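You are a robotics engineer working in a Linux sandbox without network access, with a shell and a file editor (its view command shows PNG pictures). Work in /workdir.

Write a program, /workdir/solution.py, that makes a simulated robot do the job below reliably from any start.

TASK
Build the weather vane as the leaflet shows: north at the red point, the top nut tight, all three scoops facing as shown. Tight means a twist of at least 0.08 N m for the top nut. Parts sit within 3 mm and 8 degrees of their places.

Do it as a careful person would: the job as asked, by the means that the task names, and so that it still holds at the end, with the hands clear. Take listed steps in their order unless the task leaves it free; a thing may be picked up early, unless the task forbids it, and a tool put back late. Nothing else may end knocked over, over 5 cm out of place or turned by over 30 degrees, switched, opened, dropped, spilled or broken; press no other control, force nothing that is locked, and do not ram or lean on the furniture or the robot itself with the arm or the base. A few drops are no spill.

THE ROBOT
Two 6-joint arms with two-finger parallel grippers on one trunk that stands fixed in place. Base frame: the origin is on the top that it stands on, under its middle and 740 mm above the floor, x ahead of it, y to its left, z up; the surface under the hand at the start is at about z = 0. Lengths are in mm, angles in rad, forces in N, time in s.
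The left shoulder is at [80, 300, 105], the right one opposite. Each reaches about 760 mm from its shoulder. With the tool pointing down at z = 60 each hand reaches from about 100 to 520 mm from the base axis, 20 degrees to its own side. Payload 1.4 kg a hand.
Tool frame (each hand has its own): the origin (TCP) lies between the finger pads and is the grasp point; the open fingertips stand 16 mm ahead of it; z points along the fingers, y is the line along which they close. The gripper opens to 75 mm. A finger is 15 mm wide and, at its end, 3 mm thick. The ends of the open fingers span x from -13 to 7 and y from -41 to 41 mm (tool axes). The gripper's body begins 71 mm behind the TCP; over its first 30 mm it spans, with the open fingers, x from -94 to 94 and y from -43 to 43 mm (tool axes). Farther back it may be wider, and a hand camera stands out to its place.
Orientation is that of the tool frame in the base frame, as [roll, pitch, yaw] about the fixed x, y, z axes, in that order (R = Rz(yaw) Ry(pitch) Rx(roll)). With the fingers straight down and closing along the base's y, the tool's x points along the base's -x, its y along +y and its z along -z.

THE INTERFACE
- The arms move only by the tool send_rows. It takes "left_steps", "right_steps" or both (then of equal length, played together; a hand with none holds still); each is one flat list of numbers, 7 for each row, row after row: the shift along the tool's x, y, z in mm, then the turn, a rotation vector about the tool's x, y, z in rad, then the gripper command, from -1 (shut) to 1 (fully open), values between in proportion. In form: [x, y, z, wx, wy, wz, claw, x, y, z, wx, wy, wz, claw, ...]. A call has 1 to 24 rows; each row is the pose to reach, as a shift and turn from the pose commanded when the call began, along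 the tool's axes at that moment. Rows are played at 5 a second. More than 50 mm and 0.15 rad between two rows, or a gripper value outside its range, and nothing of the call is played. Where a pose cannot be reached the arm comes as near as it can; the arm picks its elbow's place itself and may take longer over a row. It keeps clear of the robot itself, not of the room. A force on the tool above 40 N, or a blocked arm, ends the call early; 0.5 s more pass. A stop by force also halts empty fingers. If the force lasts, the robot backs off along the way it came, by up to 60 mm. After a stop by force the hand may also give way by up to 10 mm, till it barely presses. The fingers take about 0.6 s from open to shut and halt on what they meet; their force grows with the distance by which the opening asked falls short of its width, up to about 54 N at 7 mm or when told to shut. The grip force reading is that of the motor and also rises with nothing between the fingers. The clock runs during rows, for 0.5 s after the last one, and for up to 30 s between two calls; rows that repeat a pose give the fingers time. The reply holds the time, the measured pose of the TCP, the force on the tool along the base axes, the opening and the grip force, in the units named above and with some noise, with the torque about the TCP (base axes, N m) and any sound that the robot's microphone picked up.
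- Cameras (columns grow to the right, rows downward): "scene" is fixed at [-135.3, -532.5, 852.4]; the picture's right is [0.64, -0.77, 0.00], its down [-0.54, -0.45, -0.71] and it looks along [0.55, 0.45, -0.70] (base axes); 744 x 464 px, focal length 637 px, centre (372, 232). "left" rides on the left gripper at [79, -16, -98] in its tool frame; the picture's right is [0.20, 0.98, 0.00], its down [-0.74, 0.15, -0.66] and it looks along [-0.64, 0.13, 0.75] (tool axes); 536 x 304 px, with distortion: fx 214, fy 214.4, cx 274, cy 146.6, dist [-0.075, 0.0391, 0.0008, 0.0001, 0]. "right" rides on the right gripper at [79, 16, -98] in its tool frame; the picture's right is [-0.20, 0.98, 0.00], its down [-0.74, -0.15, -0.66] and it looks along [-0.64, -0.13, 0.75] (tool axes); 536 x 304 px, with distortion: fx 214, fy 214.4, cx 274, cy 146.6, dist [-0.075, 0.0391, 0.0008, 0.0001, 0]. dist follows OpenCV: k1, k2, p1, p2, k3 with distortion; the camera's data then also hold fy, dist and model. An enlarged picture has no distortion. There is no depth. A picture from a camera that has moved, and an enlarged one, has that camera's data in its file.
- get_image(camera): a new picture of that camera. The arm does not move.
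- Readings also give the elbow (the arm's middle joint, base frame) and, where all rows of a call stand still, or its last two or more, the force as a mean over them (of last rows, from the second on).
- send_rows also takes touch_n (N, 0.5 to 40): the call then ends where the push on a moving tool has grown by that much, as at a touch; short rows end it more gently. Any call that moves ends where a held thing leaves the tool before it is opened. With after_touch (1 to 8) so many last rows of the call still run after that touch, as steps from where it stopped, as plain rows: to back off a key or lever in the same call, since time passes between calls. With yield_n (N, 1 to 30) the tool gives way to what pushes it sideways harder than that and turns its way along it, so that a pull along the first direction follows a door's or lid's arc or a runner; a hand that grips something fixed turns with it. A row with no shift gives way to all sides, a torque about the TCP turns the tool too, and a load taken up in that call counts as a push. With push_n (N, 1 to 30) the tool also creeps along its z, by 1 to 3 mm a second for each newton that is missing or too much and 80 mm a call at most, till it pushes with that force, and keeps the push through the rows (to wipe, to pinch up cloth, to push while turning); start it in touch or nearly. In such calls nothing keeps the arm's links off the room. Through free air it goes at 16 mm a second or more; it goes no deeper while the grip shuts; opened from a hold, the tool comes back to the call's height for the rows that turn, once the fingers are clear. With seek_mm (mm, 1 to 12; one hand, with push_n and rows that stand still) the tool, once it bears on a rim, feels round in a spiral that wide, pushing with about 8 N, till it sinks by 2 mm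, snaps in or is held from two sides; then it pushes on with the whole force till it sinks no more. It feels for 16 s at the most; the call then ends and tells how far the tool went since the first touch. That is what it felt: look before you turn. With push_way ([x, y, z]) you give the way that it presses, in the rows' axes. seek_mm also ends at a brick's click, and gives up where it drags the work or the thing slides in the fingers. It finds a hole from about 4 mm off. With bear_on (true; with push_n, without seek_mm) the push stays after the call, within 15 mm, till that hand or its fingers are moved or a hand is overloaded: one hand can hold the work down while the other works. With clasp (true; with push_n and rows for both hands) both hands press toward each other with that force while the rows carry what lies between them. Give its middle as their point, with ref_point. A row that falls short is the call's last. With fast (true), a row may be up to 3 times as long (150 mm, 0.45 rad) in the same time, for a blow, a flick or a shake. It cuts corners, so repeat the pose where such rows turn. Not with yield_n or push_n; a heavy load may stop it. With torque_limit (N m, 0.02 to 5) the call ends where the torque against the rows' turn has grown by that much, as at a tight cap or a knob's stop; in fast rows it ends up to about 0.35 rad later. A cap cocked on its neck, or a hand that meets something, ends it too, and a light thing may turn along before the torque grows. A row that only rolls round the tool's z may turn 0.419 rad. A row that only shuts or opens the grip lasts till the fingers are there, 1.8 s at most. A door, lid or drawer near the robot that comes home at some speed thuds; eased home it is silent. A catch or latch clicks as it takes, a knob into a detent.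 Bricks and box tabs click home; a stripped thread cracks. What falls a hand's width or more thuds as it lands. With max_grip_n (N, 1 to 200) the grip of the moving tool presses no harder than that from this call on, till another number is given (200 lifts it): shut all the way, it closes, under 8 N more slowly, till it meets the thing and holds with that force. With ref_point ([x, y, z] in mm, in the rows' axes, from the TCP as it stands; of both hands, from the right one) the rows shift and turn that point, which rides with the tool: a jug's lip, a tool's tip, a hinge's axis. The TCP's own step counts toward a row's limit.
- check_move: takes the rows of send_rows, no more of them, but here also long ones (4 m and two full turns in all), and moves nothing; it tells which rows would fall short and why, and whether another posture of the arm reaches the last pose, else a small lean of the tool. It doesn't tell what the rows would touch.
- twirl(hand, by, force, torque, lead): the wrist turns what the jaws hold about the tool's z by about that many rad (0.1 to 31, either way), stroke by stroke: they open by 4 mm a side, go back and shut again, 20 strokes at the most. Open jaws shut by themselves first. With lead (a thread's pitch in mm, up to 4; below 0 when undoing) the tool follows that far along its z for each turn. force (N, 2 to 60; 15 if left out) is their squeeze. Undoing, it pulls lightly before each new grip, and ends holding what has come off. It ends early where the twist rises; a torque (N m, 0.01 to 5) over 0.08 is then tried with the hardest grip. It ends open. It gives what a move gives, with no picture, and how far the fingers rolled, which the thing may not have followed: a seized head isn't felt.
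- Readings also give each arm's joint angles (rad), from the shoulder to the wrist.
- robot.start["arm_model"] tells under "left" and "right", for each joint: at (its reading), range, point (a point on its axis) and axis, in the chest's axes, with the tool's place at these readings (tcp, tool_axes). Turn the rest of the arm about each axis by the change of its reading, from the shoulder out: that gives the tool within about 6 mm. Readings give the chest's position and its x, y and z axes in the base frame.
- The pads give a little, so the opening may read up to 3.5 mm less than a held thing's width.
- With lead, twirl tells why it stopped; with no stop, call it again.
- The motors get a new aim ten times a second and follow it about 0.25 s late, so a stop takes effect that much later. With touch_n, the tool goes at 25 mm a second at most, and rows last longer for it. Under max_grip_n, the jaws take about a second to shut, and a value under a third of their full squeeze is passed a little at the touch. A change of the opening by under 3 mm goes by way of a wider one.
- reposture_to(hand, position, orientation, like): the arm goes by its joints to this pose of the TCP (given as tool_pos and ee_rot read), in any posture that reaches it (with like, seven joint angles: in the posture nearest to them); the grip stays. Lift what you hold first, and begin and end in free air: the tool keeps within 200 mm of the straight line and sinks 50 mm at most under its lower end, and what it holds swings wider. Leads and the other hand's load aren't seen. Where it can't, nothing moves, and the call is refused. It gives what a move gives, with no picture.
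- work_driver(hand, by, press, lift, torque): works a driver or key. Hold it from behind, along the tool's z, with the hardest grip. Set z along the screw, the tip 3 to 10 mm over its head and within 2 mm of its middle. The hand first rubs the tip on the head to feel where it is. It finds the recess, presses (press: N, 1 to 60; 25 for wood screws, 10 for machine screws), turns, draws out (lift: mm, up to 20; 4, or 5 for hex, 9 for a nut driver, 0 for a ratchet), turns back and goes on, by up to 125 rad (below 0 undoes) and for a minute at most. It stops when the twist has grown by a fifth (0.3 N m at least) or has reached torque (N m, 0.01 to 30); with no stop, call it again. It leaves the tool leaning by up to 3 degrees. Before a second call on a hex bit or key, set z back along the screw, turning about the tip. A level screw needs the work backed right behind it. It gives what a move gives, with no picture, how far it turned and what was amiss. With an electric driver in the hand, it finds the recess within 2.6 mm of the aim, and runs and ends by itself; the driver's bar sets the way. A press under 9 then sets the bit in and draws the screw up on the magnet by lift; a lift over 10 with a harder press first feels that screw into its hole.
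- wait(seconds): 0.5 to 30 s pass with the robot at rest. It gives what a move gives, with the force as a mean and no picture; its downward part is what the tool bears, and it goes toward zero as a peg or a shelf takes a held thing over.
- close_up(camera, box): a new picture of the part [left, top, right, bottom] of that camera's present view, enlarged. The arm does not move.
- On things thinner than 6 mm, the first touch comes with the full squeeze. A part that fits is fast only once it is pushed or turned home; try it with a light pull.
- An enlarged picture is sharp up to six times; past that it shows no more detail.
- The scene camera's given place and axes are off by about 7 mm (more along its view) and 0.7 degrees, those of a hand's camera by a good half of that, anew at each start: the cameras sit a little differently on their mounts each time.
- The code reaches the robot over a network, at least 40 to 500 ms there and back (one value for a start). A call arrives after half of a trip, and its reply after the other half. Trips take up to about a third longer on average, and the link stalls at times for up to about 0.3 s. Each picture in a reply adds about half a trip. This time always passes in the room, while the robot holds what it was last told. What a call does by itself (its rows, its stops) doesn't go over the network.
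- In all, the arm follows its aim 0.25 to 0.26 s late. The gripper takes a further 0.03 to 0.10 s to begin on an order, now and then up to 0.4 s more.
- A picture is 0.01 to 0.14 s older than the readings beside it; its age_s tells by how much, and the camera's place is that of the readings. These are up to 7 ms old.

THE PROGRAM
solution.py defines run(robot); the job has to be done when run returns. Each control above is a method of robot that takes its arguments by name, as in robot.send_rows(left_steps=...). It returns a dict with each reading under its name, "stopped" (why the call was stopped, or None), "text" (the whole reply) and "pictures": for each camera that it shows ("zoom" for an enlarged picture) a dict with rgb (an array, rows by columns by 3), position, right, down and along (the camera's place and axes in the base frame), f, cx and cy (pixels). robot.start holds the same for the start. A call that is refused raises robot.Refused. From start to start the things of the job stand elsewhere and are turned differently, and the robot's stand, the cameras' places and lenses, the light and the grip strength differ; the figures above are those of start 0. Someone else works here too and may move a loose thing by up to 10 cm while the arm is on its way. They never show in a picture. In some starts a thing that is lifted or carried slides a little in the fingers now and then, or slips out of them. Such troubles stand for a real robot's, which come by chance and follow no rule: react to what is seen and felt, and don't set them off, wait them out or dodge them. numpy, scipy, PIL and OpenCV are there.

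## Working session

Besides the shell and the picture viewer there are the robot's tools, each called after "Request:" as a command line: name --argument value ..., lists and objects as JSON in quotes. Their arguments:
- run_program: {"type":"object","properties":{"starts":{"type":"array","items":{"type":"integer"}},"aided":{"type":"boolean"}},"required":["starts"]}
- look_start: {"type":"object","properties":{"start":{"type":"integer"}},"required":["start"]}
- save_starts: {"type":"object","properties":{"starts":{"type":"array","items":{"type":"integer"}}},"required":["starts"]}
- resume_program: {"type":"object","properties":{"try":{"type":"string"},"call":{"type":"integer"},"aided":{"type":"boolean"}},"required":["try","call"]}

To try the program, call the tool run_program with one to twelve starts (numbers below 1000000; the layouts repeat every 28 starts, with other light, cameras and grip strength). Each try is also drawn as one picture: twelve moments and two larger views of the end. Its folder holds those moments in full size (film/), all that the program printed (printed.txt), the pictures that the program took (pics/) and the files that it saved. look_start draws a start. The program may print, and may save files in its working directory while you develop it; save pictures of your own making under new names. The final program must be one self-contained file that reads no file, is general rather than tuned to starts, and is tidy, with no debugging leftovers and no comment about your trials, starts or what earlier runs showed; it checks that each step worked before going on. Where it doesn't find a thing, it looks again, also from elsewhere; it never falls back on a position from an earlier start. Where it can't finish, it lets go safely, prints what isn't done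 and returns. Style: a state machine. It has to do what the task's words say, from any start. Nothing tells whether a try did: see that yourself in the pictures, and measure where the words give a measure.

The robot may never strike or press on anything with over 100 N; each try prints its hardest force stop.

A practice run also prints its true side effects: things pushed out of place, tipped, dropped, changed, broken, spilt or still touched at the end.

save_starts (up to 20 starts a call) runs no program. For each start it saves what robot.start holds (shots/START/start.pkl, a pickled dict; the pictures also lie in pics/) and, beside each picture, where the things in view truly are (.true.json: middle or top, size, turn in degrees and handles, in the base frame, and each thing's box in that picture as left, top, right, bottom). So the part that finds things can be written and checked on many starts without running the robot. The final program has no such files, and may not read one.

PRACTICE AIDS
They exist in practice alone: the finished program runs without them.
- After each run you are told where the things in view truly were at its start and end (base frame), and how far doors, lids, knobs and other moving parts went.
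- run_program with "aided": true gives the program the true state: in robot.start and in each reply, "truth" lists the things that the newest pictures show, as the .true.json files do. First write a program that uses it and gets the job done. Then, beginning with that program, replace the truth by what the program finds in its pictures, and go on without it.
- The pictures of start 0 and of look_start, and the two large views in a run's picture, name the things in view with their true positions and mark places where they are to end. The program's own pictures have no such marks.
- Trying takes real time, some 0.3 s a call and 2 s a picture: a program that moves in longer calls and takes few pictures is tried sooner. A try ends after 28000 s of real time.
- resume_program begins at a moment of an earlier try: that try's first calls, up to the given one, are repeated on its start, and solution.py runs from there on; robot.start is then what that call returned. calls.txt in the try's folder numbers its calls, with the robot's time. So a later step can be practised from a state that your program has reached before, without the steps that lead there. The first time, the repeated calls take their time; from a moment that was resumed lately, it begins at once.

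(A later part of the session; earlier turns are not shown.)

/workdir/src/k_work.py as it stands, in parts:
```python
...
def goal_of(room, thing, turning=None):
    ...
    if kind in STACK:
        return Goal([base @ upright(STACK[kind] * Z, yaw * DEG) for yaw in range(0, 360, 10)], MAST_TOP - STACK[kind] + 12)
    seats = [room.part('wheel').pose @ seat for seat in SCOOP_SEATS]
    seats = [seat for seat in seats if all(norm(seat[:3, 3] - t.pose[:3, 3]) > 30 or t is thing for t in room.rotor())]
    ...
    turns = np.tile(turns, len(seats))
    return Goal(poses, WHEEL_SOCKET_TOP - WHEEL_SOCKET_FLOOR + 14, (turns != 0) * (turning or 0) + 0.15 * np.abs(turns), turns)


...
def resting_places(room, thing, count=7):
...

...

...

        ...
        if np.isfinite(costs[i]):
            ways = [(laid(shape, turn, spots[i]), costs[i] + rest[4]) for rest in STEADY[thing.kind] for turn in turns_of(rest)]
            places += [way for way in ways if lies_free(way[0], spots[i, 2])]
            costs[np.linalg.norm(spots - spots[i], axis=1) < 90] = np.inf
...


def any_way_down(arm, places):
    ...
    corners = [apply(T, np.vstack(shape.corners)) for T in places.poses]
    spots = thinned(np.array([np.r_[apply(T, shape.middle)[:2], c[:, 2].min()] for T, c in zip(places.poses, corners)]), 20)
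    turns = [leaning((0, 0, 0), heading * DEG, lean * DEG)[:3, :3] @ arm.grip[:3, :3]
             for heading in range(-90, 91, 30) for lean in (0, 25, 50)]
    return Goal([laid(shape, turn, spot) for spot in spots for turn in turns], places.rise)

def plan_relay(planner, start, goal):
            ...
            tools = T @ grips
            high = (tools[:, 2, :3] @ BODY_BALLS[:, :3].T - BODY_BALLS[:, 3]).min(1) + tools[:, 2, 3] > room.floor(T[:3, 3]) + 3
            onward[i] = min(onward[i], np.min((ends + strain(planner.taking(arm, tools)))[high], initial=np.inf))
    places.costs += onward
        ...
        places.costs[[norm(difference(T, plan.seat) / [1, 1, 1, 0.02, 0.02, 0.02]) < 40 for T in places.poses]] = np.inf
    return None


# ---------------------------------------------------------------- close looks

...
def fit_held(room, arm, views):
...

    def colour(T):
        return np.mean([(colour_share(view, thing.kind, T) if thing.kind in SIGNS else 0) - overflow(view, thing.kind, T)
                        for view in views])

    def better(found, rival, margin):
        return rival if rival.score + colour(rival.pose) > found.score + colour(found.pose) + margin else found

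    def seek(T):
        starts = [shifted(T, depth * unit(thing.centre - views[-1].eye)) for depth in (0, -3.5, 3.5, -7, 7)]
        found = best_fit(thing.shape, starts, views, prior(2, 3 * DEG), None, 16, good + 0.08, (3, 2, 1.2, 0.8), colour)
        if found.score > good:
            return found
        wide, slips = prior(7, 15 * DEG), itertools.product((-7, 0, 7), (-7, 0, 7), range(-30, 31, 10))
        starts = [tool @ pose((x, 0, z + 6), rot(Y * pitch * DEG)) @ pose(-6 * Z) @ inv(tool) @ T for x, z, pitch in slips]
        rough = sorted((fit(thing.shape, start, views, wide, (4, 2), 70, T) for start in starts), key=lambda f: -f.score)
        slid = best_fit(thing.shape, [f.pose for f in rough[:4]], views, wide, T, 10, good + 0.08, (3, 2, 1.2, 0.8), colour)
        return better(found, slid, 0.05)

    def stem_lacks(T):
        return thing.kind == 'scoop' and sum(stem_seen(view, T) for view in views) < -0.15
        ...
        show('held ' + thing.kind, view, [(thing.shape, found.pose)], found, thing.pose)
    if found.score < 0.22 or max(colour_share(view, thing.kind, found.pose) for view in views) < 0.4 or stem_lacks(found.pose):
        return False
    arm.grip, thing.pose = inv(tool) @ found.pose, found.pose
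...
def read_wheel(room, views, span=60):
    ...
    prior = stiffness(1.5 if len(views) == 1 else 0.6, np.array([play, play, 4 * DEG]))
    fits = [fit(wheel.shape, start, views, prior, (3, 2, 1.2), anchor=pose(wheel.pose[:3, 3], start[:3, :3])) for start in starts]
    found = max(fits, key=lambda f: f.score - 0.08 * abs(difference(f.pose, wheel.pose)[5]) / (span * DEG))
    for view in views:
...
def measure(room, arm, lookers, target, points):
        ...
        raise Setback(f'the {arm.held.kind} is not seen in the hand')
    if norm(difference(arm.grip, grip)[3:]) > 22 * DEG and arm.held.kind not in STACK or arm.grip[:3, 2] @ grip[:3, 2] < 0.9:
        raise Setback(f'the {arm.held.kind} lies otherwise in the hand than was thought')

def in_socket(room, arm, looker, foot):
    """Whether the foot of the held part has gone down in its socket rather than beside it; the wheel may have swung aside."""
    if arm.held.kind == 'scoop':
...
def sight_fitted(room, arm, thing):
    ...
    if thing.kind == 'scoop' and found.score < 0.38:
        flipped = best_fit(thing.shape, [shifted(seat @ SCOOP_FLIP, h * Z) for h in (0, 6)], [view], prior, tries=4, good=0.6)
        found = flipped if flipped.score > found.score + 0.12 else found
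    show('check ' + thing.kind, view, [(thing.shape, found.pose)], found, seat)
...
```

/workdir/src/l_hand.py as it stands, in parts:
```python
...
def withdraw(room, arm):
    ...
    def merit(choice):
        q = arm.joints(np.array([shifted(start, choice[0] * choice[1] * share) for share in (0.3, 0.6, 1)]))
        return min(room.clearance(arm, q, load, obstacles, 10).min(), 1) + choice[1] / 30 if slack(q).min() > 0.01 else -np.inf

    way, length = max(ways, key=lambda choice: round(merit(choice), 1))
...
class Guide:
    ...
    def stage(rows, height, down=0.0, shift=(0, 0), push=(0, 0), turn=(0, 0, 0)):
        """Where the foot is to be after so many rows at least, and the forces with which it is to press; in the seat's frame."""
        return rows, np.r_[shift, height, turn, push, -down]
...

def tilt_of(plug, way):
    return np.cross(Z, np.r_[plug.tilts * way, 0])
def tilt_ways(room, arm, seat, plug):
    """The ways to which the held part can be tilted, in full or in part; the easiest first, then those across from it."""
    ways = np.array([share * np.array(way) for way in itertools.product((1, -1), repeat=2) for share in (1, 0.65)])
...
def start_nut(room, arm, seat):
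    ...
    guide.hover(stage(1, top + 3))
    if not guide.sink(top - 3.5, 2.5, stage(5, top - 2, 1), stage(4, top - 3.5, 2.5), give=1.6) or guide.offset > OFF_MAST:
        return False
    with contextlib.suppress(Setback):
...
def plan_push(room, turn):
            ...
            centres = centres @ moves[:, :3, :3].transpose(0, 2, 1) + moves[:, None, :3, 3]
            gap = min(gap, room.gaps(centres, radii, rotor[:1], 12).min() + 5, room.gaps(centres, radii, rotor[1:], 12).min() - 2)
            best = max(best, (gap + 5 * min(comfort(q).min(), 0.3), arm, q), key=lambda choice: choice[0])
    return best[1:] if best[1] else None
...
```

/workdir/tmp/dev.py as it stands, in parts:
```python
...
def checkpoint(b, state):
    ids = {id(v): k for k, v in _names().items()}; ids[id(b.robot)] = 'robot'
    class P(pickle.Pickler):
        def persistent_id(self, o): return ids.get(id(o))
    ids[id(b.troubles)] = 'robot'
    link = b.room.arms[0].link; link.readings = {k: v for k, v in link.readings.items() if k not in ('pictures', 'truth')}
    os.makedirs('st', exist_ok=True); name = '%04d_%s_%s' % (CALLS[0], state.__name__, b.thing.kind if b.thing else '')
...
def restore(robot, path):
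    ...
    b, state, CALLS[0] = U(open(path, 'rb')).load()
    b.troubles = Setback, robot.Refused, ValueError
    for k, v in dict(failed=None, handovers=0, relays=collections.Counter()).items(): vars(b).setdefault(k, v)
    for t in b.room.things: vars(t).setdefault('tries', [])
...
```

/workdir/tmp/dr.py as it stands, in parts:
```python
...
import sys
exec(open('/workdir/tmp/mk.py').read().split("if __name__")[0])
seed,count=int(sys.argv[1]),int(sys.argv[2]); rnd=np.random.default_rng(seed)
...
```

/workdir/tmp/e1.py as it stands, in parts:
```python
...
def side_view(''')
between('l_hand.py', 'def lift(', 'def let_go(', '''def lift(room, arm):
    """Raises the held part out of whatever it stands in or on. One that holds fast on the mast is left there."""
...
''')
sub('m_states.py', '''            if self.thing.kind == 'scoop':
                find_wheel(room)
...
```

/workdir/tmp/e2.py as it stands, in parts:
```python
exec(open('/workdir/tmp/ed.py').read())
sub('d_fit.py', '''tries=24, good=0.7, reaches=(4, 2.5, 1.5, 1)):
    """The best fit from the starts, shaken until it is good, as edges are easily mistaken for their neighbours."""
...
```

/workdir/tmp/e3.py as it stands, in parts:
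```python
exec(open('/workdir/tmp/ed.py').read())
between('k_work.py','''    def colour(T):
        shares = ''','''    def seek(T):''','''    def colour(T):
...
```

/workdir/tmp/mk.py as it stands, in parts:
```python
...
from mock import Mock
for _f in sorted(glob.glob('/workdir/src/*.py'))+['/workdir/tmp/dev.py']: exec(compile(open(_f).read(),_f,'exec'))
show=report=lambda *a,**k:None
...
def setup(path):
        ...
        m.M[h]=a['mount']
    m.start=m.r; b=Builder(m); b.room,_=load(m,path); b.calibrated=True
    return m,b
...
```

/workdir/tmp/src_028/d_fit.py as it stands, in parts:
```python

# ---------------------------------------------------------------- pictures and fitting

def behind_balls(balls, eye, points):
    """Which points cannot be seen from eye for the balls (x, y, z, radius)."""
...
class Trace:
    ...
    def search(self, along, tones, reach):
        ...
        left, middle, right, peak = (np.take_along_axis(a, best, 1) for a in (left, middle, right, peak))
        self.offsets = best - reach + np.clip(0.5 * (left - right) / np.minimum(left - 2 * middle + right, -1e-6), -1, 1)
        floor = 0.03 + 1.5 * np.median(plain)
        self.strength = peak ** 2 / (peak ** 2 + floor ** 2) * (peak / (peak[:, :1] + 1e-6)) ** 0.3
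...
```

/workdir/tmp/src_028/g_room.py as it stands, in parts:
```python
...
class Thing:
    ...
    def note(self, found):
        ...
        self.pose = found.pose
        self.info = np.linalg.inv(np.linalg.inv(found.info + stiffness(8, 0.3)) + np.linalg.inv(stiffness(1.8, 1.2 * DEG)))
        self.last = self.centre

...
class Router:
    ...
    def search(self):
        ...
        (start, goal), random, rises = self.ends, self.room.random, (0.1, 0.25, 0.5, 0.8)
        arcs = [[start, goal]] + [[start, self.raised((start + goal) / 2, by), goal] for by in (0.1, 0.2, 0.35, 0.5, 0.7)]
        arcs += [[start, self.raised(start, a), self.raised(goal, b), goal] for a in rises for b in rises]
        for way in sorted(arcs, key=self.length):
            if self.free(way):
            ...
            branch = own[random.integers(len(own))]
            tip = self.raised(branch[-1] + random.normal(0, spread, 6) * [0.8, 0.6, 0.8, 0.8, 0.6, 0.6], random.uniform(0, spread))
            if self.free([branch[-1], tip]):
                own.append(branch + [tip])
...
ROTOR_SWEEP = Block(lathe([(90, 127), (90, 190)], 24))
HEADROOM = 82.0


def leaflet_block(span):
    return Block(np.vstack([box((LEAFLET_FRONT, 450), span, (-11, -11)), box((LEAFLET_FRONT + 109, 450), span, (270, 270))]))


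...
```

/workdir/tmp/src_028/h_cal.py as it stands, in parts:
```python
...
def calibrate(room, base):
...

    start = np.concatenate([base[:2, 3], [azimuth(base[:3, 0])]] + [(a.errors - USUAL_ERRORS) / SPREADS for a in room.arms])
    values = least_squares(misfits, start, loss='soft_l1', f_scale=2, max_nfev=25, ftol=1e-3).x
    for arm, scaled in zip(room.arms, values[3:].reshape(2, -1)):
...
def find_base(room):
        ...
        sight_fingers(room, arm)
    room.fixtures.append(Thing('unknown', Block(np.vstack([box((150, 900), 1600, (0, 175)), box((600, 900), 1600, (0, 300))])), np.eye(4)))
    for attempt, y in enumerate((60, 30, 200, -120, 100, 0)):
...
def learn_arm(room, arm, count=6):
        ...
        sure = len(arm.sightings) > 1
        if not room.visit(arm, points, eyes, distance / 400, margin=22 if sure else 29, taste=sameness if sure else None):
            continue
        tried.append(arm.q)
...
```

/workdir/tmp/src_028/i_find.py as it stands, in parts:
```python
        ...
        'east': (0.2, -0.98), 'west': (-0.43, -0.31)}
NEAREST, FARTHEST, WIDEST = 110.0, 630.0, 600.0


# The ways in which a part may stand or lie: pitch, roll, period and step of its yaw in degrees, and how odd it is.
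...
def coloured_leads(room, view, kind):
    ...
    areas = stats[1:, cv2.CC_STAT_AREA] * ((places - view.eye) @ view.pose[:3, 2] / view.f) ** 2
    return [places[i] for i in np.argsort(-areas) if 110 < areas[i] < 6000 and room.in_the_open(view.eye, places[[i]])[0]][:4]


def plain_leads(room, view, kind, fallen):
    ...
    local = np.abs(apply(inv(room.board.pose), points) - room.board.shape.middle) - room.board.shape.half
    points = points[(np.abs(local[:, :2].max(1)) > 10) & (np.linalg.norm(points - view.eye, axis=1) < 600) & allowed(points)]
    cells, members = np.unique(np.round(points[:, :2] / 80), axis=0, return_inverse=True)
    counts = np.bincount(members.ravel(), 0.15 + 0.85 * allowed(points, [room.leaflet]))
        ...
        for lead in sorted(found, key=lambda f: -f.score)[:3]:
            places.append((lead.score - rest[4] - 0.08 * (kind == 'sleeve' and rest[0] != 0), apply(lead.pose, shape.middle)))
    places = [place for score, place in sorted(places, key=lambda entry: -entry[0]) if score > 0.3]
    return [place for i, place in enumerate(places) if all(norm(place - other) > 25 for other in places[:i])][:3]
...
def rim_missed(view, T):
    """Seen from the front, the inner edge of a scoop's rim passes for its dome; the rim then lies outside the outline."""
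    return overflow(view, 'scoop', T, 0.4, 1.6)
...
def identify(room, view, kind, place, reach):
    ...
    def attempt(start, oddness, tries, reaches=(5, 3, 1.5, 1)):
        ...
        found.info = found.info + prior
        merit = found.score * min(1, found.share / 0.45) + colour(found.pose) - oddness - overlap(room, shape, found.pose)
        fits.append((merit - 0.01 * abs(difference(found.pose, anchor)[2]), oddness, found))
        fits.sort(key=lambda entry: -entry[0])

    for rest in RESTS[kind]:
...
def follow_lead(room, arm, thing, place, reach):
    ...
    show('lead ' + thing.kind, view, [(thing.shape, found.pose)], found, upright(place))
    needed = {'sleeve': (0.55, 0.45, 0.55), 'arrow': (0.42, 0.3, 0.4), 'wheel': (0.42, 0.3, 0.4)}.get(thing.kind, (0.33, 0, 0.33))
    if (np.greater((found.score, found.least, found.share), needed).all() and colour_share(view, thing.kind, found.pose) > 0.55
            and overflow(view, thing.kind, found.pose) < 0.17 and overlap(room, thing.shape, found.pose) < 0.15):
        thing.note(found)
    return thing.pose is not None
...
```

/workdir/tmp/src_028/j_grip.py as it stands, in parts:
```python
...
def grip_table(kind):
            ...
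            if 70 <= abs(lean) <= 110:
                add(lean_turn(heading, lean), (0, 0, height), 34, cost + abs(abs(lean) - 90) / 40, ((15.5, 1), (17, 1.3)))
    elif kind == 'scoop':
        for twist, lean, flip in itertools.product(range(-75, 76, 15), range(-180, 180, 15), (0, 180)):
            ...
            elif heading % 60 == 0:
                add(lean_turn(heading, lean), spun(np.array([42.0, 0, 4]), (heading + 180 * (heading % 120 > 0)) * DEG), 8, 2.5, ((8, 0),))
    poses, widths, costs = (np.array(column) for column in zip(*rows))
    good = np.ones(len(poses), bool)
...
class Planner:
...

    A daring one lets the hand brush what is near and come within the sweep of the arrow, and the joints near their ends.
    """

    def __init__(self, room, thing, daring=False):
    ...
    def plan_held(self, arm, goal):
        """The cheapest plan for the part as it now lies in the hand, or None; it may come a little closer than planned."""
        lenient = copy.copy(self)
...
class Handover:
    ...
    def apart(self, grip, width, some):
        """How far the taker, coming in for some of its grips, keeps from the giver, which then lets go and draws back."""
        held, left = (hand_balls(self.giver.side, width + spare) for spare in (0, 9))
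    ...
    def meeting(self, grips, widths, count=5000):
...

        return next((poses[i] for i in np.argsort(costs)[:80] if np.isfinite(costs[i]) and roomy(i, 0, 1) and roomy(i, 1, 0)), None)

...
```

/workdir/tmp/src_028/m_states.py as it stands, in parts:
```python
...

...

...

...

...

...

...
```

```bash
cd /workdir; rm -rf tmp/src_pre; cp -r src tmp/src_pre; cd tmp/m_start0; (python3 ../mk.py 3 > ../ref1.txt 2>&1 & python3 ../dr.py 31 14 > ../ref2.txt 2>&1; wait); cd /workdir; python3 - <<'E'
exec(open('tmp/ed.py').read())
sub('d_fit.py', """        self.offsets = best - reach + np.clip(0.5 * (left - right) / np.minimum(left - 2 * middle + right, -1e-6), -1, 1)
""", """        bend = np.minimum(left - 2 * middle + right, -1e-6)
        self.offsets = best - reach + np.clip(0.5 * (left - right) / bend, -1, 1)
""")
sub('d_fit.py', "\n# ---------------------------------------------------------------- pictures and fitting", "\n\n# ---------------------------------------------------------------- pictures and fitting") if not open('src/c_parts.py').read().endswith('\n\n') else None
sub('g_room.py', """        self.info = np.linalg.inv(np.linalg.inv(found.info + stiffness(8, 0.3)) + np.linalg.inv(stiffness(1.8, 1.2 * DEG)))
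""", """        spread = np.linalg.inv(found.info + stiffness(8, 0.3)) + np.linalg.inv(stiffness(1.8, 1.2 * DEG))
        self.info = np.linalg.inv(spread)
""")
sub('g_room.py', """        arcs = [[start, goal]] + [[start, self.raised((start + goal) / 2, by), goal] for by in (0.1, 0.2, 0.35, 0.5, 0.7)]
""", """        arcs = [[start, goal]]
        arcs += [[start, self.raised((start + goal) / 2, by), goal] for by in (0.1, 0.2, 0.35, 0.5, 0.7)]
""")
sub('g_room.py', """            tip = self.raised(branch[-1] + random.normal(0, spread, 6) * [0.8, 0.6, 0.8, 0.8, 0.6, 0.6], random.uniform(0, spread))
""", """            stride = random.normal(0, spread, 6) * [0.8, 0.6, 0.8, 0.8, 0.6, 0.6]
            tip = self.raised(branch[-1] + stride, random.uniform(0, spread))
""")
sub('g_room.py', """    return Block(np.vstack([box((LEAFLET_FRONT, 450), span, (-11, -11)), box((LEAFLET_FRONT + 109, 450), span, (270, 270))]))
""", """    foot, top = box((LEAFLET_FRONT, 450), span, (-11, -11)), box((LEAFLET_FRONT + 109, 450), span, (270, 270))
    return Block(np.vstack([foot, top]))
""")
sub('g_room.py', "HEADROOM = 82.0\n", """# Until the base is found, anything may stand in this space.
UNKNOWN = Block(np.vstack([box((150, 900), 1600, (0, 175)), box((600, 900), 1600, (0, 300))]))
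HEADROOM = 82.0
""")
sub('h_cal.py', "Block(np.vstack([box((150, 900), 1600, (0, 175)), box((600, 900), 1600, (0, 300))])), np.eye(4)))", "UNKNOWN, np.eye(4)))")
sub('h_cal.py', """    start = np.concatenate([base[:2, 3], [azimuth(base[:3, 0])]] + [(a.errors - USUAL_ERRORS) / SPREADS for a in room.arms])
""", """    known = [(arm.errors - USUAL_ERRORS) / SPREADS for arm in room.arms]
    start = np.concatenate([base[:2, 3], [azimuth(base[:3, 0])], *known])
""")
sub('h_cal.py', """        if not room.visit(arm, points, eyes, distance / 400, margin=22 if sure else 29, taste=sameness if sure else None):
""", """        margin, taste = (22, sameness) if sure else (29, None)
        if not room.visit(arm, points, eyes, distance / 400, margin=margin, taste=taste):
""")
sub('i_find.py', """    return [places[i] for i in np.argsort(-areas) if 110 < areas[i] < 6000 and room.in_the_open(view.eye, places[[i]])[0]][:4]
""", """    sized = [i for i in np.argsort(-areas) if 110 < areas[i] < 6000]
    return [places[i] for i in sized if room.in_the_open(view.eye, places[[i]])[0]][:4]
""")
sub('i_find.py', """    points = points[(np.abs(local[:, :2].max(1)) > 10) & (np.linalg.norm(points - view.eye, axis=1) < 600) & allowed(points)]
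""", """    off_border, in_range = np.abs(local[:, :2].max(1)) > 10, np.linalg.norm(points - view.eye, axis=1) < 600
    points = points[off_border & in_range & allowed(points)]
""")
sub('i_find.py', """            places.append((lead.score - rest[4] - 0.08 * (kind == 'sleeve' and rest[0] != 0), apply(lead.pose, shape.middle)))
""", """            merit = lead.score - rest[4] - 0.08 * (kind == 'sleeve' and rest[0] != 0)
            places.append((merit, apply(lead.pose, shape.middle)))
""")
sub('i_find.py', '''"""Seen from the front, the inner edge of a scoop's rim passes for its dome; the rim then lies outside the outline."""''',
    '''"""From the front, the inner edge of a scoop's rim may pass for its dome; the rim is then outside the outline."""''')
sub('i_find.py', """        merit = found.score * min(1, found.share / 0.45) + colour(found.pose) - oddness - overlap(room, shape, found.pose)
        fits.append((merit - 0.01 * abs(difference(found.pose, anchor)[2]), oddness, found))
""", """        merit = found.score * min(1, found.share / 0.45) + colour(found.pose) - oddness
        merit -= overlap(room, shape, found.pose) + 0.01 * abs(difference(found.pose, anchor)[2])
        fits.append((merit, oddness, found))
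""")
between('i_find.py', "    needed = {'sleeve'", "        thing.note(found)", """    clear = np.greater((found.score, found.least, found.share), EVIDENCE[thing.kind]).all()
    if (clear and colour_share(view, thing.kind, found.pose) > 0.55 and overflow(view, thing.kind, found.pose) < 0.17
            and overlap(room, thing.shape, found.pose) < 0.15):
""")
sub('i_find.py', """NEAREST, FARTHEST, WIDEST = 110.0, 630.0, 600.0

""", """# The score, least and share of a fit that count as finding a part; one without colour needs more.
EVIDENCE = {'sleeve': (0.55, 0.45, 0.55), 'arrow': (0.42, 0.3, 0.4), 'wheel': (0.42, 0.3, 0.4),
            **dict.fromkeys(HUES, (0.33, 0, 0.33))}
# The part of the table that is searched.
NEAREST, FARTHEST, WIDEST = 110.0, 630.0, 600.0
""")
sub('j_grip.py', """                add(lean_turn(heading, lean), (0, 0, height), 34, cost + abs(abs(lean) - 90) / 40, ((15.5, 1), (17, 1.3)))
""", """                slant = abs(abs(lean) - 90) / 40
                add(lean_turn(heading, lean), (0, 0, height), 34, cost + slant, ((15.5, 1), (17, 1.3)))
""")
sub('j_grip.py', """                add(lean_turn(heading, lean), spun(np.array([42.0, 0, 4]), (heading + 180 * (heading % 120 > 0)) * DEG), 8, 2.5, ((8, 0),))
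""", """                spoke = spun(np.array([42.0, 0, 4]), (heading + 180 * (heading % 120 > 0)) * DEG)
                add(lean_turn(heading, lean), spoke, 8, 2.5, ((8, 0),))
""")
sub('j_grip.py', "    A daring one lets the hand brush what is near and come within the sweep of the arrow, and the joints near their ends.\n",
    "    A daring one lets the hand brush what is near and come within the sweep of the arrow,\n    and it lets the joints come near their ends.\n")
sub('j_grip.py', "The cheapest plan for the part as it now lies in the hand, or None; it may come a little closer than planned.", "The cheapest plan for the part as it now lies in the hand, or None; it may come a little closer.")
sub('j_grip.py', "How far the taker, coming in for some of its grips, keeps from the giver, which then lets go and draws back.", "How far the taker, coming in for some of its grips, keeps from the giver as that lets go and draws back.")
sub('j_grip.py', """        return next((poses[i] for i in np.argsort(costs)[:80] if np.isfinite(costs[i]) and roomy(i, 0, 1) and roomy(i, 1, 0)), None)
""", """        easiest = [i for i in np.argsort(costs)[:80] if np.isfinite(costs[i])]
        return next((poses[i] for i in easiest if roomy(i, 0, 1) and roomy(i, 1, 0)), None)
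""")
between('j_grip.py', "            settings = [(self.totals[i, k]", "        return None\n\n\ndef plan_handover", """            taking = planner.grips[i], planner.widths[i]
            cost, k = min((self.totals[i, k] + planner.room_to_set(self.taker, *taking, self.goal, k), k)
                          for k in np.argsort(self.totals[i])[:4] if np.isfinite(self.totals[i, k]))
            if np.isfinite(cost) and meetings < 5:
                meetings, meeting = meetings + 1, self.meeting((grip, taking[0]), (width, taking[1]))
                if meeting is not None:
                    return Plan(self.taker, meeting, *taking, self.SPARE, self.goal, k, cost + extras[i])
""")
sub('j_grip.py', """        ways = [(i, *planner.room_to_take(arm, postures[i], planner.widths[i])) for i in sorted(some, key=costs.item)[:80]]
""", """        some = sorted(some, key=costs.item)[:80]
        ways = [(i, *planner.room_to_take(arm, postures[i], planner.widths[i])) for i in some]
""")
sub('j_grip.py', """            onward = handover.plan(planner.grips[i], planner.widths[i])
""", """            grip, width = planner.grips[i], planner.widths[i]
            onward = handover.plan(grip, width)
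""")
sub('j_grip.py', "Plan(arm, start, planner.grips[i], planner.widths[i], spare, ending", "Plan(arm, start, grip, width, spare, ending")
sub('k_work.py', """        return Goal([base @ upright(STACK[kind] * Z, yaw * DEG) for yaw in range(0, 360, 10)], MAST_TOP - STACK[kind] + 12)
""", """        seats = [base @ upright(STACK[kind] * Z, yaw * DEG) for yaw in range(0, 360, 10)]
        return Goal(seats, MAST_TOP - STACK[kind] + 12)
""")
sub('k_work.py', """    return Goal(poses, WHEEL_SOCKET_TOP - WHEEL_SOCKET_FLOOR + 14, (turns != 0) * (turning or 0) + 0.15 * np.abs(turns), turns)
""", """    costs = (turns != 0) * (turning or 0) + 0.15 * np.abs(turns)
    return Goal(poses, WHEEL_SOCKET_TOP - WHEEL_SOCKET_FLOOR + 14, costs, turns)
""")
sub('k_work.py', "costs[i] + rest[4]) for rest in STEADY[thing.kind] for turn in turns_of(rest)]", "costs[i] + rest[4])\n                    for rest in STEADY[thing.kind] for turn in turns_of(rest)]")
sub('k_work.py', """    spots = thinned(np.array([np.r_[apply(T, shape.middle)[:2], c[:, 2].min()] for T, c in zip(places.poses, corners)]), 20)
""", """    spots = np.array([np.r_[apply(T, shape.middle)[:2], c[:, 2].min()] for T, c in zip(places.poses, corners)])
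""")
sub('k_work.py', "for spot in spots for turn in turns], places.rise)", "for spot in thinned(spots, 20) for turn in turns], places.rise)")
sub('k_work.py', """            high = (tools[:, 2, :3] @ BODY_BALLS[:, :3].T - BODY_BALLS[:, 3]).min(1) + tools[:, 2, 3] > room.floor(T[:3, 3]) + 3
""", """            lowest = (tools[:, 2, :3] @ BODY_BALLS[:, :3].T - BODY_BALLS[:, 3]).min(1) + tools[:, 2, 3]
            high = lowest > room.floor(T[:3, 3]) + 3
""")
between('k_work.py', "    def colour(T):\n        return np.mean([(colour_share", "    def stem_lacks", """    def colour(T):
        inside = np.mean([colour_share(view, thing.kind, T) for view in views]) if thing.kind in SIGNS else 0
        return inside - np.mean([overflow(view, thing.kind, T) for view in views])

    def refine(starts, info, origin, tries):
        return best_fit(thing.shape, starts, views, info, origin, tries, good + 0.08, (3, 2, 1.2, 0.8), colour)

    def seek(T):
        starts = [shifted(T, depth * unit(thing.centre - views[-1].eye)) for depth in (0, -3.5, 3.5, -7, 7)]
        found = refine(starts, prior(2, 3 * DEG), None, 16)
        if found.score > good:
            return found
        wide, slips = prior(7, 15 * DEG), itertools.product((-7, 0, 7), (-7, 0, 7), range(-30, 31, 10))
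        slips = [pose((x, 0, z + 6), rot(Y * pitch * DEG)) @ pose(-6 * Z) for x, z, pitch in slips]
        rough = [fit(thing.shape, tool @ slip @ inv(tool) @ T, views, wide, (4, 2), 70, T) for slip in slips]
        slid = refine([f.pose for f in sorted(rough, key=lambda f: -f.score)[:4]], wide, T, 10)
        return slid if slid.score + colour(slid.pose) > found.score + colour(found.pose) + 0.05 else found

""")
sub('k_work.py', """    if found.score < 0.22 or max(colour_share(view, thing.kind, found.pose) for view in views) < 0.4 or stem_lacks(found.pose):
""", """    coloured = max(colour_share(view, thing.kind, found.pose) for view in views) >= 0.4
    if found.score < 0.22 or not coloured or stem_lacks(found.pose):
""")
sub('k_work.py', "anchor=pose(wheel.pose[:3, 3], start[:3, :3])) for start in starts]", "anchor=pose(wheel.pose[:3, 3], start[:3, :3]))\n            for start in starts]")
sub('k_work.py', """    if norm(difference(arm.grip, grip)[3:]) > 22 * DEG and arm.held.kind not in STACK or arm.grip[:3, 2] @ grip[:3, 2] < 0.9:
""", """    turned = arm.held.kind not in STACK and norm(difference(arm.grip, grip)[3:]) > 22 * DEG
    if turned or arm.grip[:3, 2] @ grip[:3, 2] < 0.9:
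""")
sub('k_work.py', "Whether the foot of the held part has gone down in its socket rather than beside it; the wheel may have swung aside.", "Whether the foot of the held part is down in its socket and not beside it; the wheel may have swung aside.")
sub('k_work.py', """        flipped = best_fit(thing.shape, [shifted(seat @ SCOOP_FLIP, h * Z) for h in (0, 6)], [view], prior, tries=4, good=0.6)
""", """        starts = [shifted(seat @ SCOOP_FLIP, h * Z) for h in (0, 6)]
        flipped = best_fit(thing.shape, starts, [view], prior, tries=4, good=0.6)
""")
sub('l_hand.py', """        return min(room.clearance(arm, q, load, obstacles, 10).min(), 1) + choice[1] / 30 if slack(q).min() > 0.01 else -np.inf
""", """        if slack(q).min() <= 0.01:
            return -np.inf
        return min(room.clearance(arm, q, load, obstacles, 10).min(), 1) + choice[1] / 30
""")
sub('l_hand.py', "Where the foot is to be after so many rows at least, and the forces with which it is to press; in the seat's frame.", "Where the foot is to be after so many rows at least, and how hard it is to press; in the seat's frame.")
sub('l_hand.py', "The ways to which the held part can be tilted, in full or in part; the easiest first, then those across from it.", "The ways in which the held part can be tilted, in full or in part; the easiest first, then those across.")
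sub('l_hand.py', """    if not guide.sink(top - 3.5, 2.5, stage(5, top - 2, 1), stage(4, top - 3.5, 2.5), give=1.6) or guide.offset > OFF_MAST:
""", """    sunk = guide.sink(top - 3.5, 2.5, stage(5, top - 2, 1), stage(4, top - 3.5, 2.5), give=1.6)
    if not sunk or guide.offset >= OFF_MAST:
""")
sub('l_hand.py', """            gap = min(gap, room.gaps(centres, radii, rotor[:1], 12).min() + 5, room.gaps(centres, radii, rotor[1:], 12).min() - 2)
""", """            to_wheel, to_scoops = (room.gaps(centres, radii, things, 12).min() for things in (rotor[:1], rotor[1:]))
            gap = min(gap, to_wheel + 5, to_scoops - 2)
""")
sub('l_hand.py', "def tilt_of(plug, way):", """def plug_of(kind, attempt):
    \"\"\"How a part is set into its socket at this attempt; None for one that goes onto the mast.\"\"\"
    return SCOOP_PLUG if kind == 'scoop' else SIGN_PLUGS[attempt % len(SIGN_PLUGS)] if kind in SIGNS else None


def tilt_of(plug, way):""")
sub('m_states.py', "Chooses a hand and a grip that take the part to its place: at once, by way of a spot, or of the other hand.", "Chooses a hand and a grip that take the part to its place: at once, or by a spot or the other hand.")
sub('m_states.py', """        self.fit_tries += 1
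        target = landmark(room, thing)
        plug = SCOOP_PLUG if thing.kind == 'scoop' else SIGN_PLUGS[(self.fit_tries - 1) % 3] if thing.kind in SIGNS else None
""", """        attempt, self.fit_tries = self.fit_tries, self.fit_tries + 1
        target, plug = landmark(room, thing), plug_of(thing.kind, attempt)
""")
sub('m_states.py', "ways[(self.fit_tries - 1) % len(ways)]", "ways[attempt % len(ways)]")
sub('m_states.py', """                if norm(step[:3]) < 2.6 and norm(step[3:5]) < 6 * DEG and (thing.kind in STACK or abs(step[5]) < 7 * DEG):
""", """                straight = norm(step[3:5]) < 6 * DEG and (thing.kind in STACK or abs(step[5]) < 7 * DEG)
                if straight and norm(step[:3]) < 2.6:
""")
sub('m_states.py', """        if self.failed == self.locate or self.failed in (self.fit, self.check, self.tighten) and self.setbacks[thing] % 2 == 0:
""", """        at_vane = self.failed in (self.fit, self.check, self.tighten)
        if self.failed == self.locate or at_vane and self.setbacks[thing] % 2 == 0:
""")
between('m_states.py', '    """The job as a state machine', "    def count(self", '''    """The job as a state machine: each state is a method that returns the next one.

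    calibrate, survey; then for each part: choose, locate, prepare, (turn), take, carry, (hand_over or put_down), fit,
    check; for the nut also tighten. Whatever goes wrong in a state counts as a setback and leads to recover.
    """

    MOST_STATES, MOST_SECONDS, MOST_SETBACKS, MOST_SETBACKS_A_PART = 600, 3300, 44, 15

    def __init__(self, robot):
        self.link = Link(robot)
        self.room = Room([Arm(self.link, 'left'), Arm(self.link, 'right')])
        self.calibrated = self.tight = self.relaying = False
        self.thing = self.plan = self.failed = self.unreviewed = None
        self.fit_tries = self.wheel_turns = self.handovers = 0
        self.setbacks, self.relays = collections.Counter(), collections.Counter()

    @property
    def holder(self):
        return next((arm for arm in self.room.arms if arm.held), None)

    @property
    def hopeless(self):
        return (self.setbacks[self.thing] > self.MOST_SETBACKS_A_PART or self.setbacks.total() > self.MOST_SETBACKS
                or self.link.readings['clock'] > self.MOST_SECONDS)

    def run(self, state):
        for _ in range(self.MOST_STATES):
            try:
                checkpoint(self, state)
                state = state()
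            except Exception as trouble:
                note('' if isinstance(trouble, Setback) else traceback.format_exc())
                self.count(trouble)
                self.failed, state = state, self.recover
            if not state or self.hopeless:
                break
        self.finish()

''')
sub('m_states.py', "contextlib.suppress(*self.troubles)", "contextlib.suppress(Exception)", 9)
s=open('tmp/dev.py').read()
s=s.replace("ids[id(b.robot)] = 'robot'","ids[id(b.room.arms[0].link.robot)] = 'robot'").replace("    ids[id(b.troubles)] = 'robot'\n","").replace("    b.troubles = Setback, robot.Refused, ValueError\n","    b.link = b.room.arms[0].link\n")
open('tmp/dev.py','w').write(s)
s=open('tmp/mk.py').read().replace("b.calibrated=True","b.calibrated=True; b.link=b.room.arms[0].link"); open('tmp/mk.py','w').write(s)
E
awk 'length>120{print FILENAME":"FNR":"$0}' src/*.py | grep -v ":\s*\(note\|show\|report\)("; cd tmp/m_start0; (python3 ../mk.py 3 > ../new1.txt 2>&1 & python3 ../dr.py 31 14 > ../new2.txt 2>&1; wait); cd ..; for i in 1 2; do diff <(sed 's/cpu[0-9]*//;s/{.*}//' ref$i.txt) <(sed 's/cpu[0-9]*//;s/{.*}//' new$i.txt) && echo same; done; cut -c1-150 new1.txt; cut -c1-110 new2.txt
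```

```text
same
same
The weather vane is built.
3 t722  in socket [-0.05  0.07]; in socket [-0.06  0.05]; in socket [-0.07  0.05]; in socket [-0.05  0.06]; in socket [-0.03 -0.02]; in socket [-0.04 
OK  15 east (90, 0) [-78. 115.   0.] cpu5  t56  east L 7.2 /90_handover; in socket [-0.05 -0.06]
OK  5 north (90, 0) [  93. -141.    0.] cpu3  t55  GUESS scoop; north R 7.4 /90_handover; in socket [-0.04  0.
OK  22 east (90, 0) [  36. -262.    0.] cpu5  t56  east R 7.3 /90_handover; in socket [-0.05  0.05]
OK  0 arrow (0, -90) [ -48. -107.    0.] cpu2  t42  arrow R 10.7 /60
OK  10 north (90, 0) [  1. 104.   0.] cpu5  t57  north L 7.7 /90_handover; in socket [-0.04 -0.04]
OK  5 nut (180, 0) [-101. -107.    0.] cpu7  t50  GUESS scoop; nut R 5.7 /180_handover
OK  23 arrow (0, 0) [ -52. -123.    0.] cpu1  t40  
OK  10 scoop (-105, 0) [107. -40.   0.] cpu4  t69  scoop R 5.7 /97_relay; in socket [-0.   -0.04]
OK  8 sleeve (0, 0) [-14. 266.   0.] cpu1  t50  
OK  13 nut (180, 0) [  32. -247.    0.] cpu8  t54  nut R 5.7 /180_handover
OK  24 east (90, 0) [ 76. -83.   0.] cpu4  t55  east R 7.9 /80_handover; in socket [-0.04  0.06]
OK  19 sleeve (0, 0) [ -14. -167.    0.] cpu1  t50  
OK  27 sleeve (90, 0) [  54. -182.    0.] cpu1  t53  
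OK  10 east (90, 0) [-112.  256.    0.] cpu4  t59  east L 7.2 /90_handover; in socket [-0.05 -0.05]
```

```bash
cd /workdir; ls src tmp | head -120; wc -l src/*.py; cat xb.sh; grep -nE '^\s*(show|report|note|checkpoint)\(' src/*.py
```

```text
src:
a_geom.py
b_shape.py
c_parts.py
d_fit.py
e_kin.py
f_arm.py
g_room.py
h_cal.py
i_find.py
j_grip.py
k_work.py
l_hand.py
m_states.py

tmp:
a.png
b.png
cal.pkl
calan.py
calfit.pkl
calfit.py
ck.py
collect1.py
cp.pkl
d1.py
d2.py
d3.py
dev.py
dim2.py
dim3.py
dims.py
dr.py
e1.py
e2.py
e3.py
e4.py
ed.py
fing.py
fing2.out
fing2.py
full.py
held.pkl
id_025.png
id_026.png
kin0.py
leaf.py
lg.py
lib.py
m0.png
m12.png
m18.png
m24.png
m6.png
m_start0
m_start13
m_start3
m_start5
mk.out
mk.py
mk1.out
mo.py
mock.py
models0.py
moves.py
mt.py
mt2.py
new1.txt
new2.txt
o.txt
o1.txt
o2.txt
offl.py
p_start12.png
p_start15.png
p_start18.png
p_start27.png
q.py
q2.py
ref1.txt
ref2.txt
refu.py
res.py
res_cfg.py
s1.py
s2.py
s3.py
s4.py
s5.py
s6.py
s7.py
s8.py
s9.py
sc.py
signs.pkl
src_0110
src_020
src_021
src_023
src_025
src_026
src_027
src_028
src_pre
t1.py
t10.py
t11.py
t12.py
t13.py
t2.py
t3.py
t4.py
t5.py
t6.py
t7.pkl
t7.py
t8.py
t9.py
t_cp.py
t_fl.py
   105 src/a_geom.py
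   158 src/b_shape.py
    83 src/c_parts.py
   261 src/d_fit.py
   135 src/e_kin.py
   221 src/f_arm.py
   340 src/g_room.py
   146 src/h_cal.py
   292 src/i_find.py
   262 src/j_grip.py
   309 src/k_work.py
   359 src/l_hand.py
   312 src/m_states.py
  2983 total
#!/bin/bash
# usage: xb.sh LIMIT files...   (development build with watchdog)
L=$1; shift
(cat "$@"; echo; echo "LIMIT = $L"; cat tmp/watchdog.py) > solution.py; python3 -m py_compile solution.py
src/h_cal.py:126:        note('base', arm.name, round(found.score, 2), difference(found.pose, base) * [1, 1, 1, 57, 57, 57])
src/h_cal.py:143:        note('base shift', round(found.score, 2), step * [1, 1, 1, 57, 57, 57])
src/i_find.py:235:    show('lead ' + thing.kind, view, [(thing.shape, found.pose)], found, upright(place))
src/i_find.py:246:    show('survey', view, [])
src/k_work.py:118:    show('anchor', view, [(target.shape, found.pose)], found, target.pose)
src/k_work.py:129:    show('look ' + thing.kind, view, [(thing.shape, found.pose)], found, thing.pose)
src/k_work.py:179:        show('held ' + thing.kind, view, [(thing.shape, found.pose)], found, thing.pose)
src/k_work.py:199:        show('wheel', view, [(wheel.shape, found.pose)], found, wheel.pose)
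src/k_work.py:251:    note('in socket', miss)
src/k_work.py:292:    show('check ' + thing.kind, view, [(thing.shape, found.pose)], found, seat)
src/l_hand.py:46:    report(arm, 'shut')
src/l_hand.py:127:        report(self.arm, 'guide %s h=%.1f' % (self.state[[2, 8]], self.height), self.seat @ inv(self.hold) @ self.arm.grip)
src/l_hand.py:307:        note('stroke', round(height, 1), 'torque', arm.reading('wrist_torque')[2], 'idle', round(np.median(free), 3))
src/m_states.py:34:                checkpoint(self, state)
src/m_states.py:37:                note('' if isinstance(trouble, Setback) else traceback.format_exc())
src/m_states.py:113:        note('plan', thing.kind, self.plan.arm.name, 'cost %.1f lean %.0f' % (best[0], angle_between(self.plan.grip[:3, 2], -Z) / DEG), 'turn', round(self.plan.turn / DEG, 1), best[2].__name__)
src/m_states.py:133:            note('refused')
```

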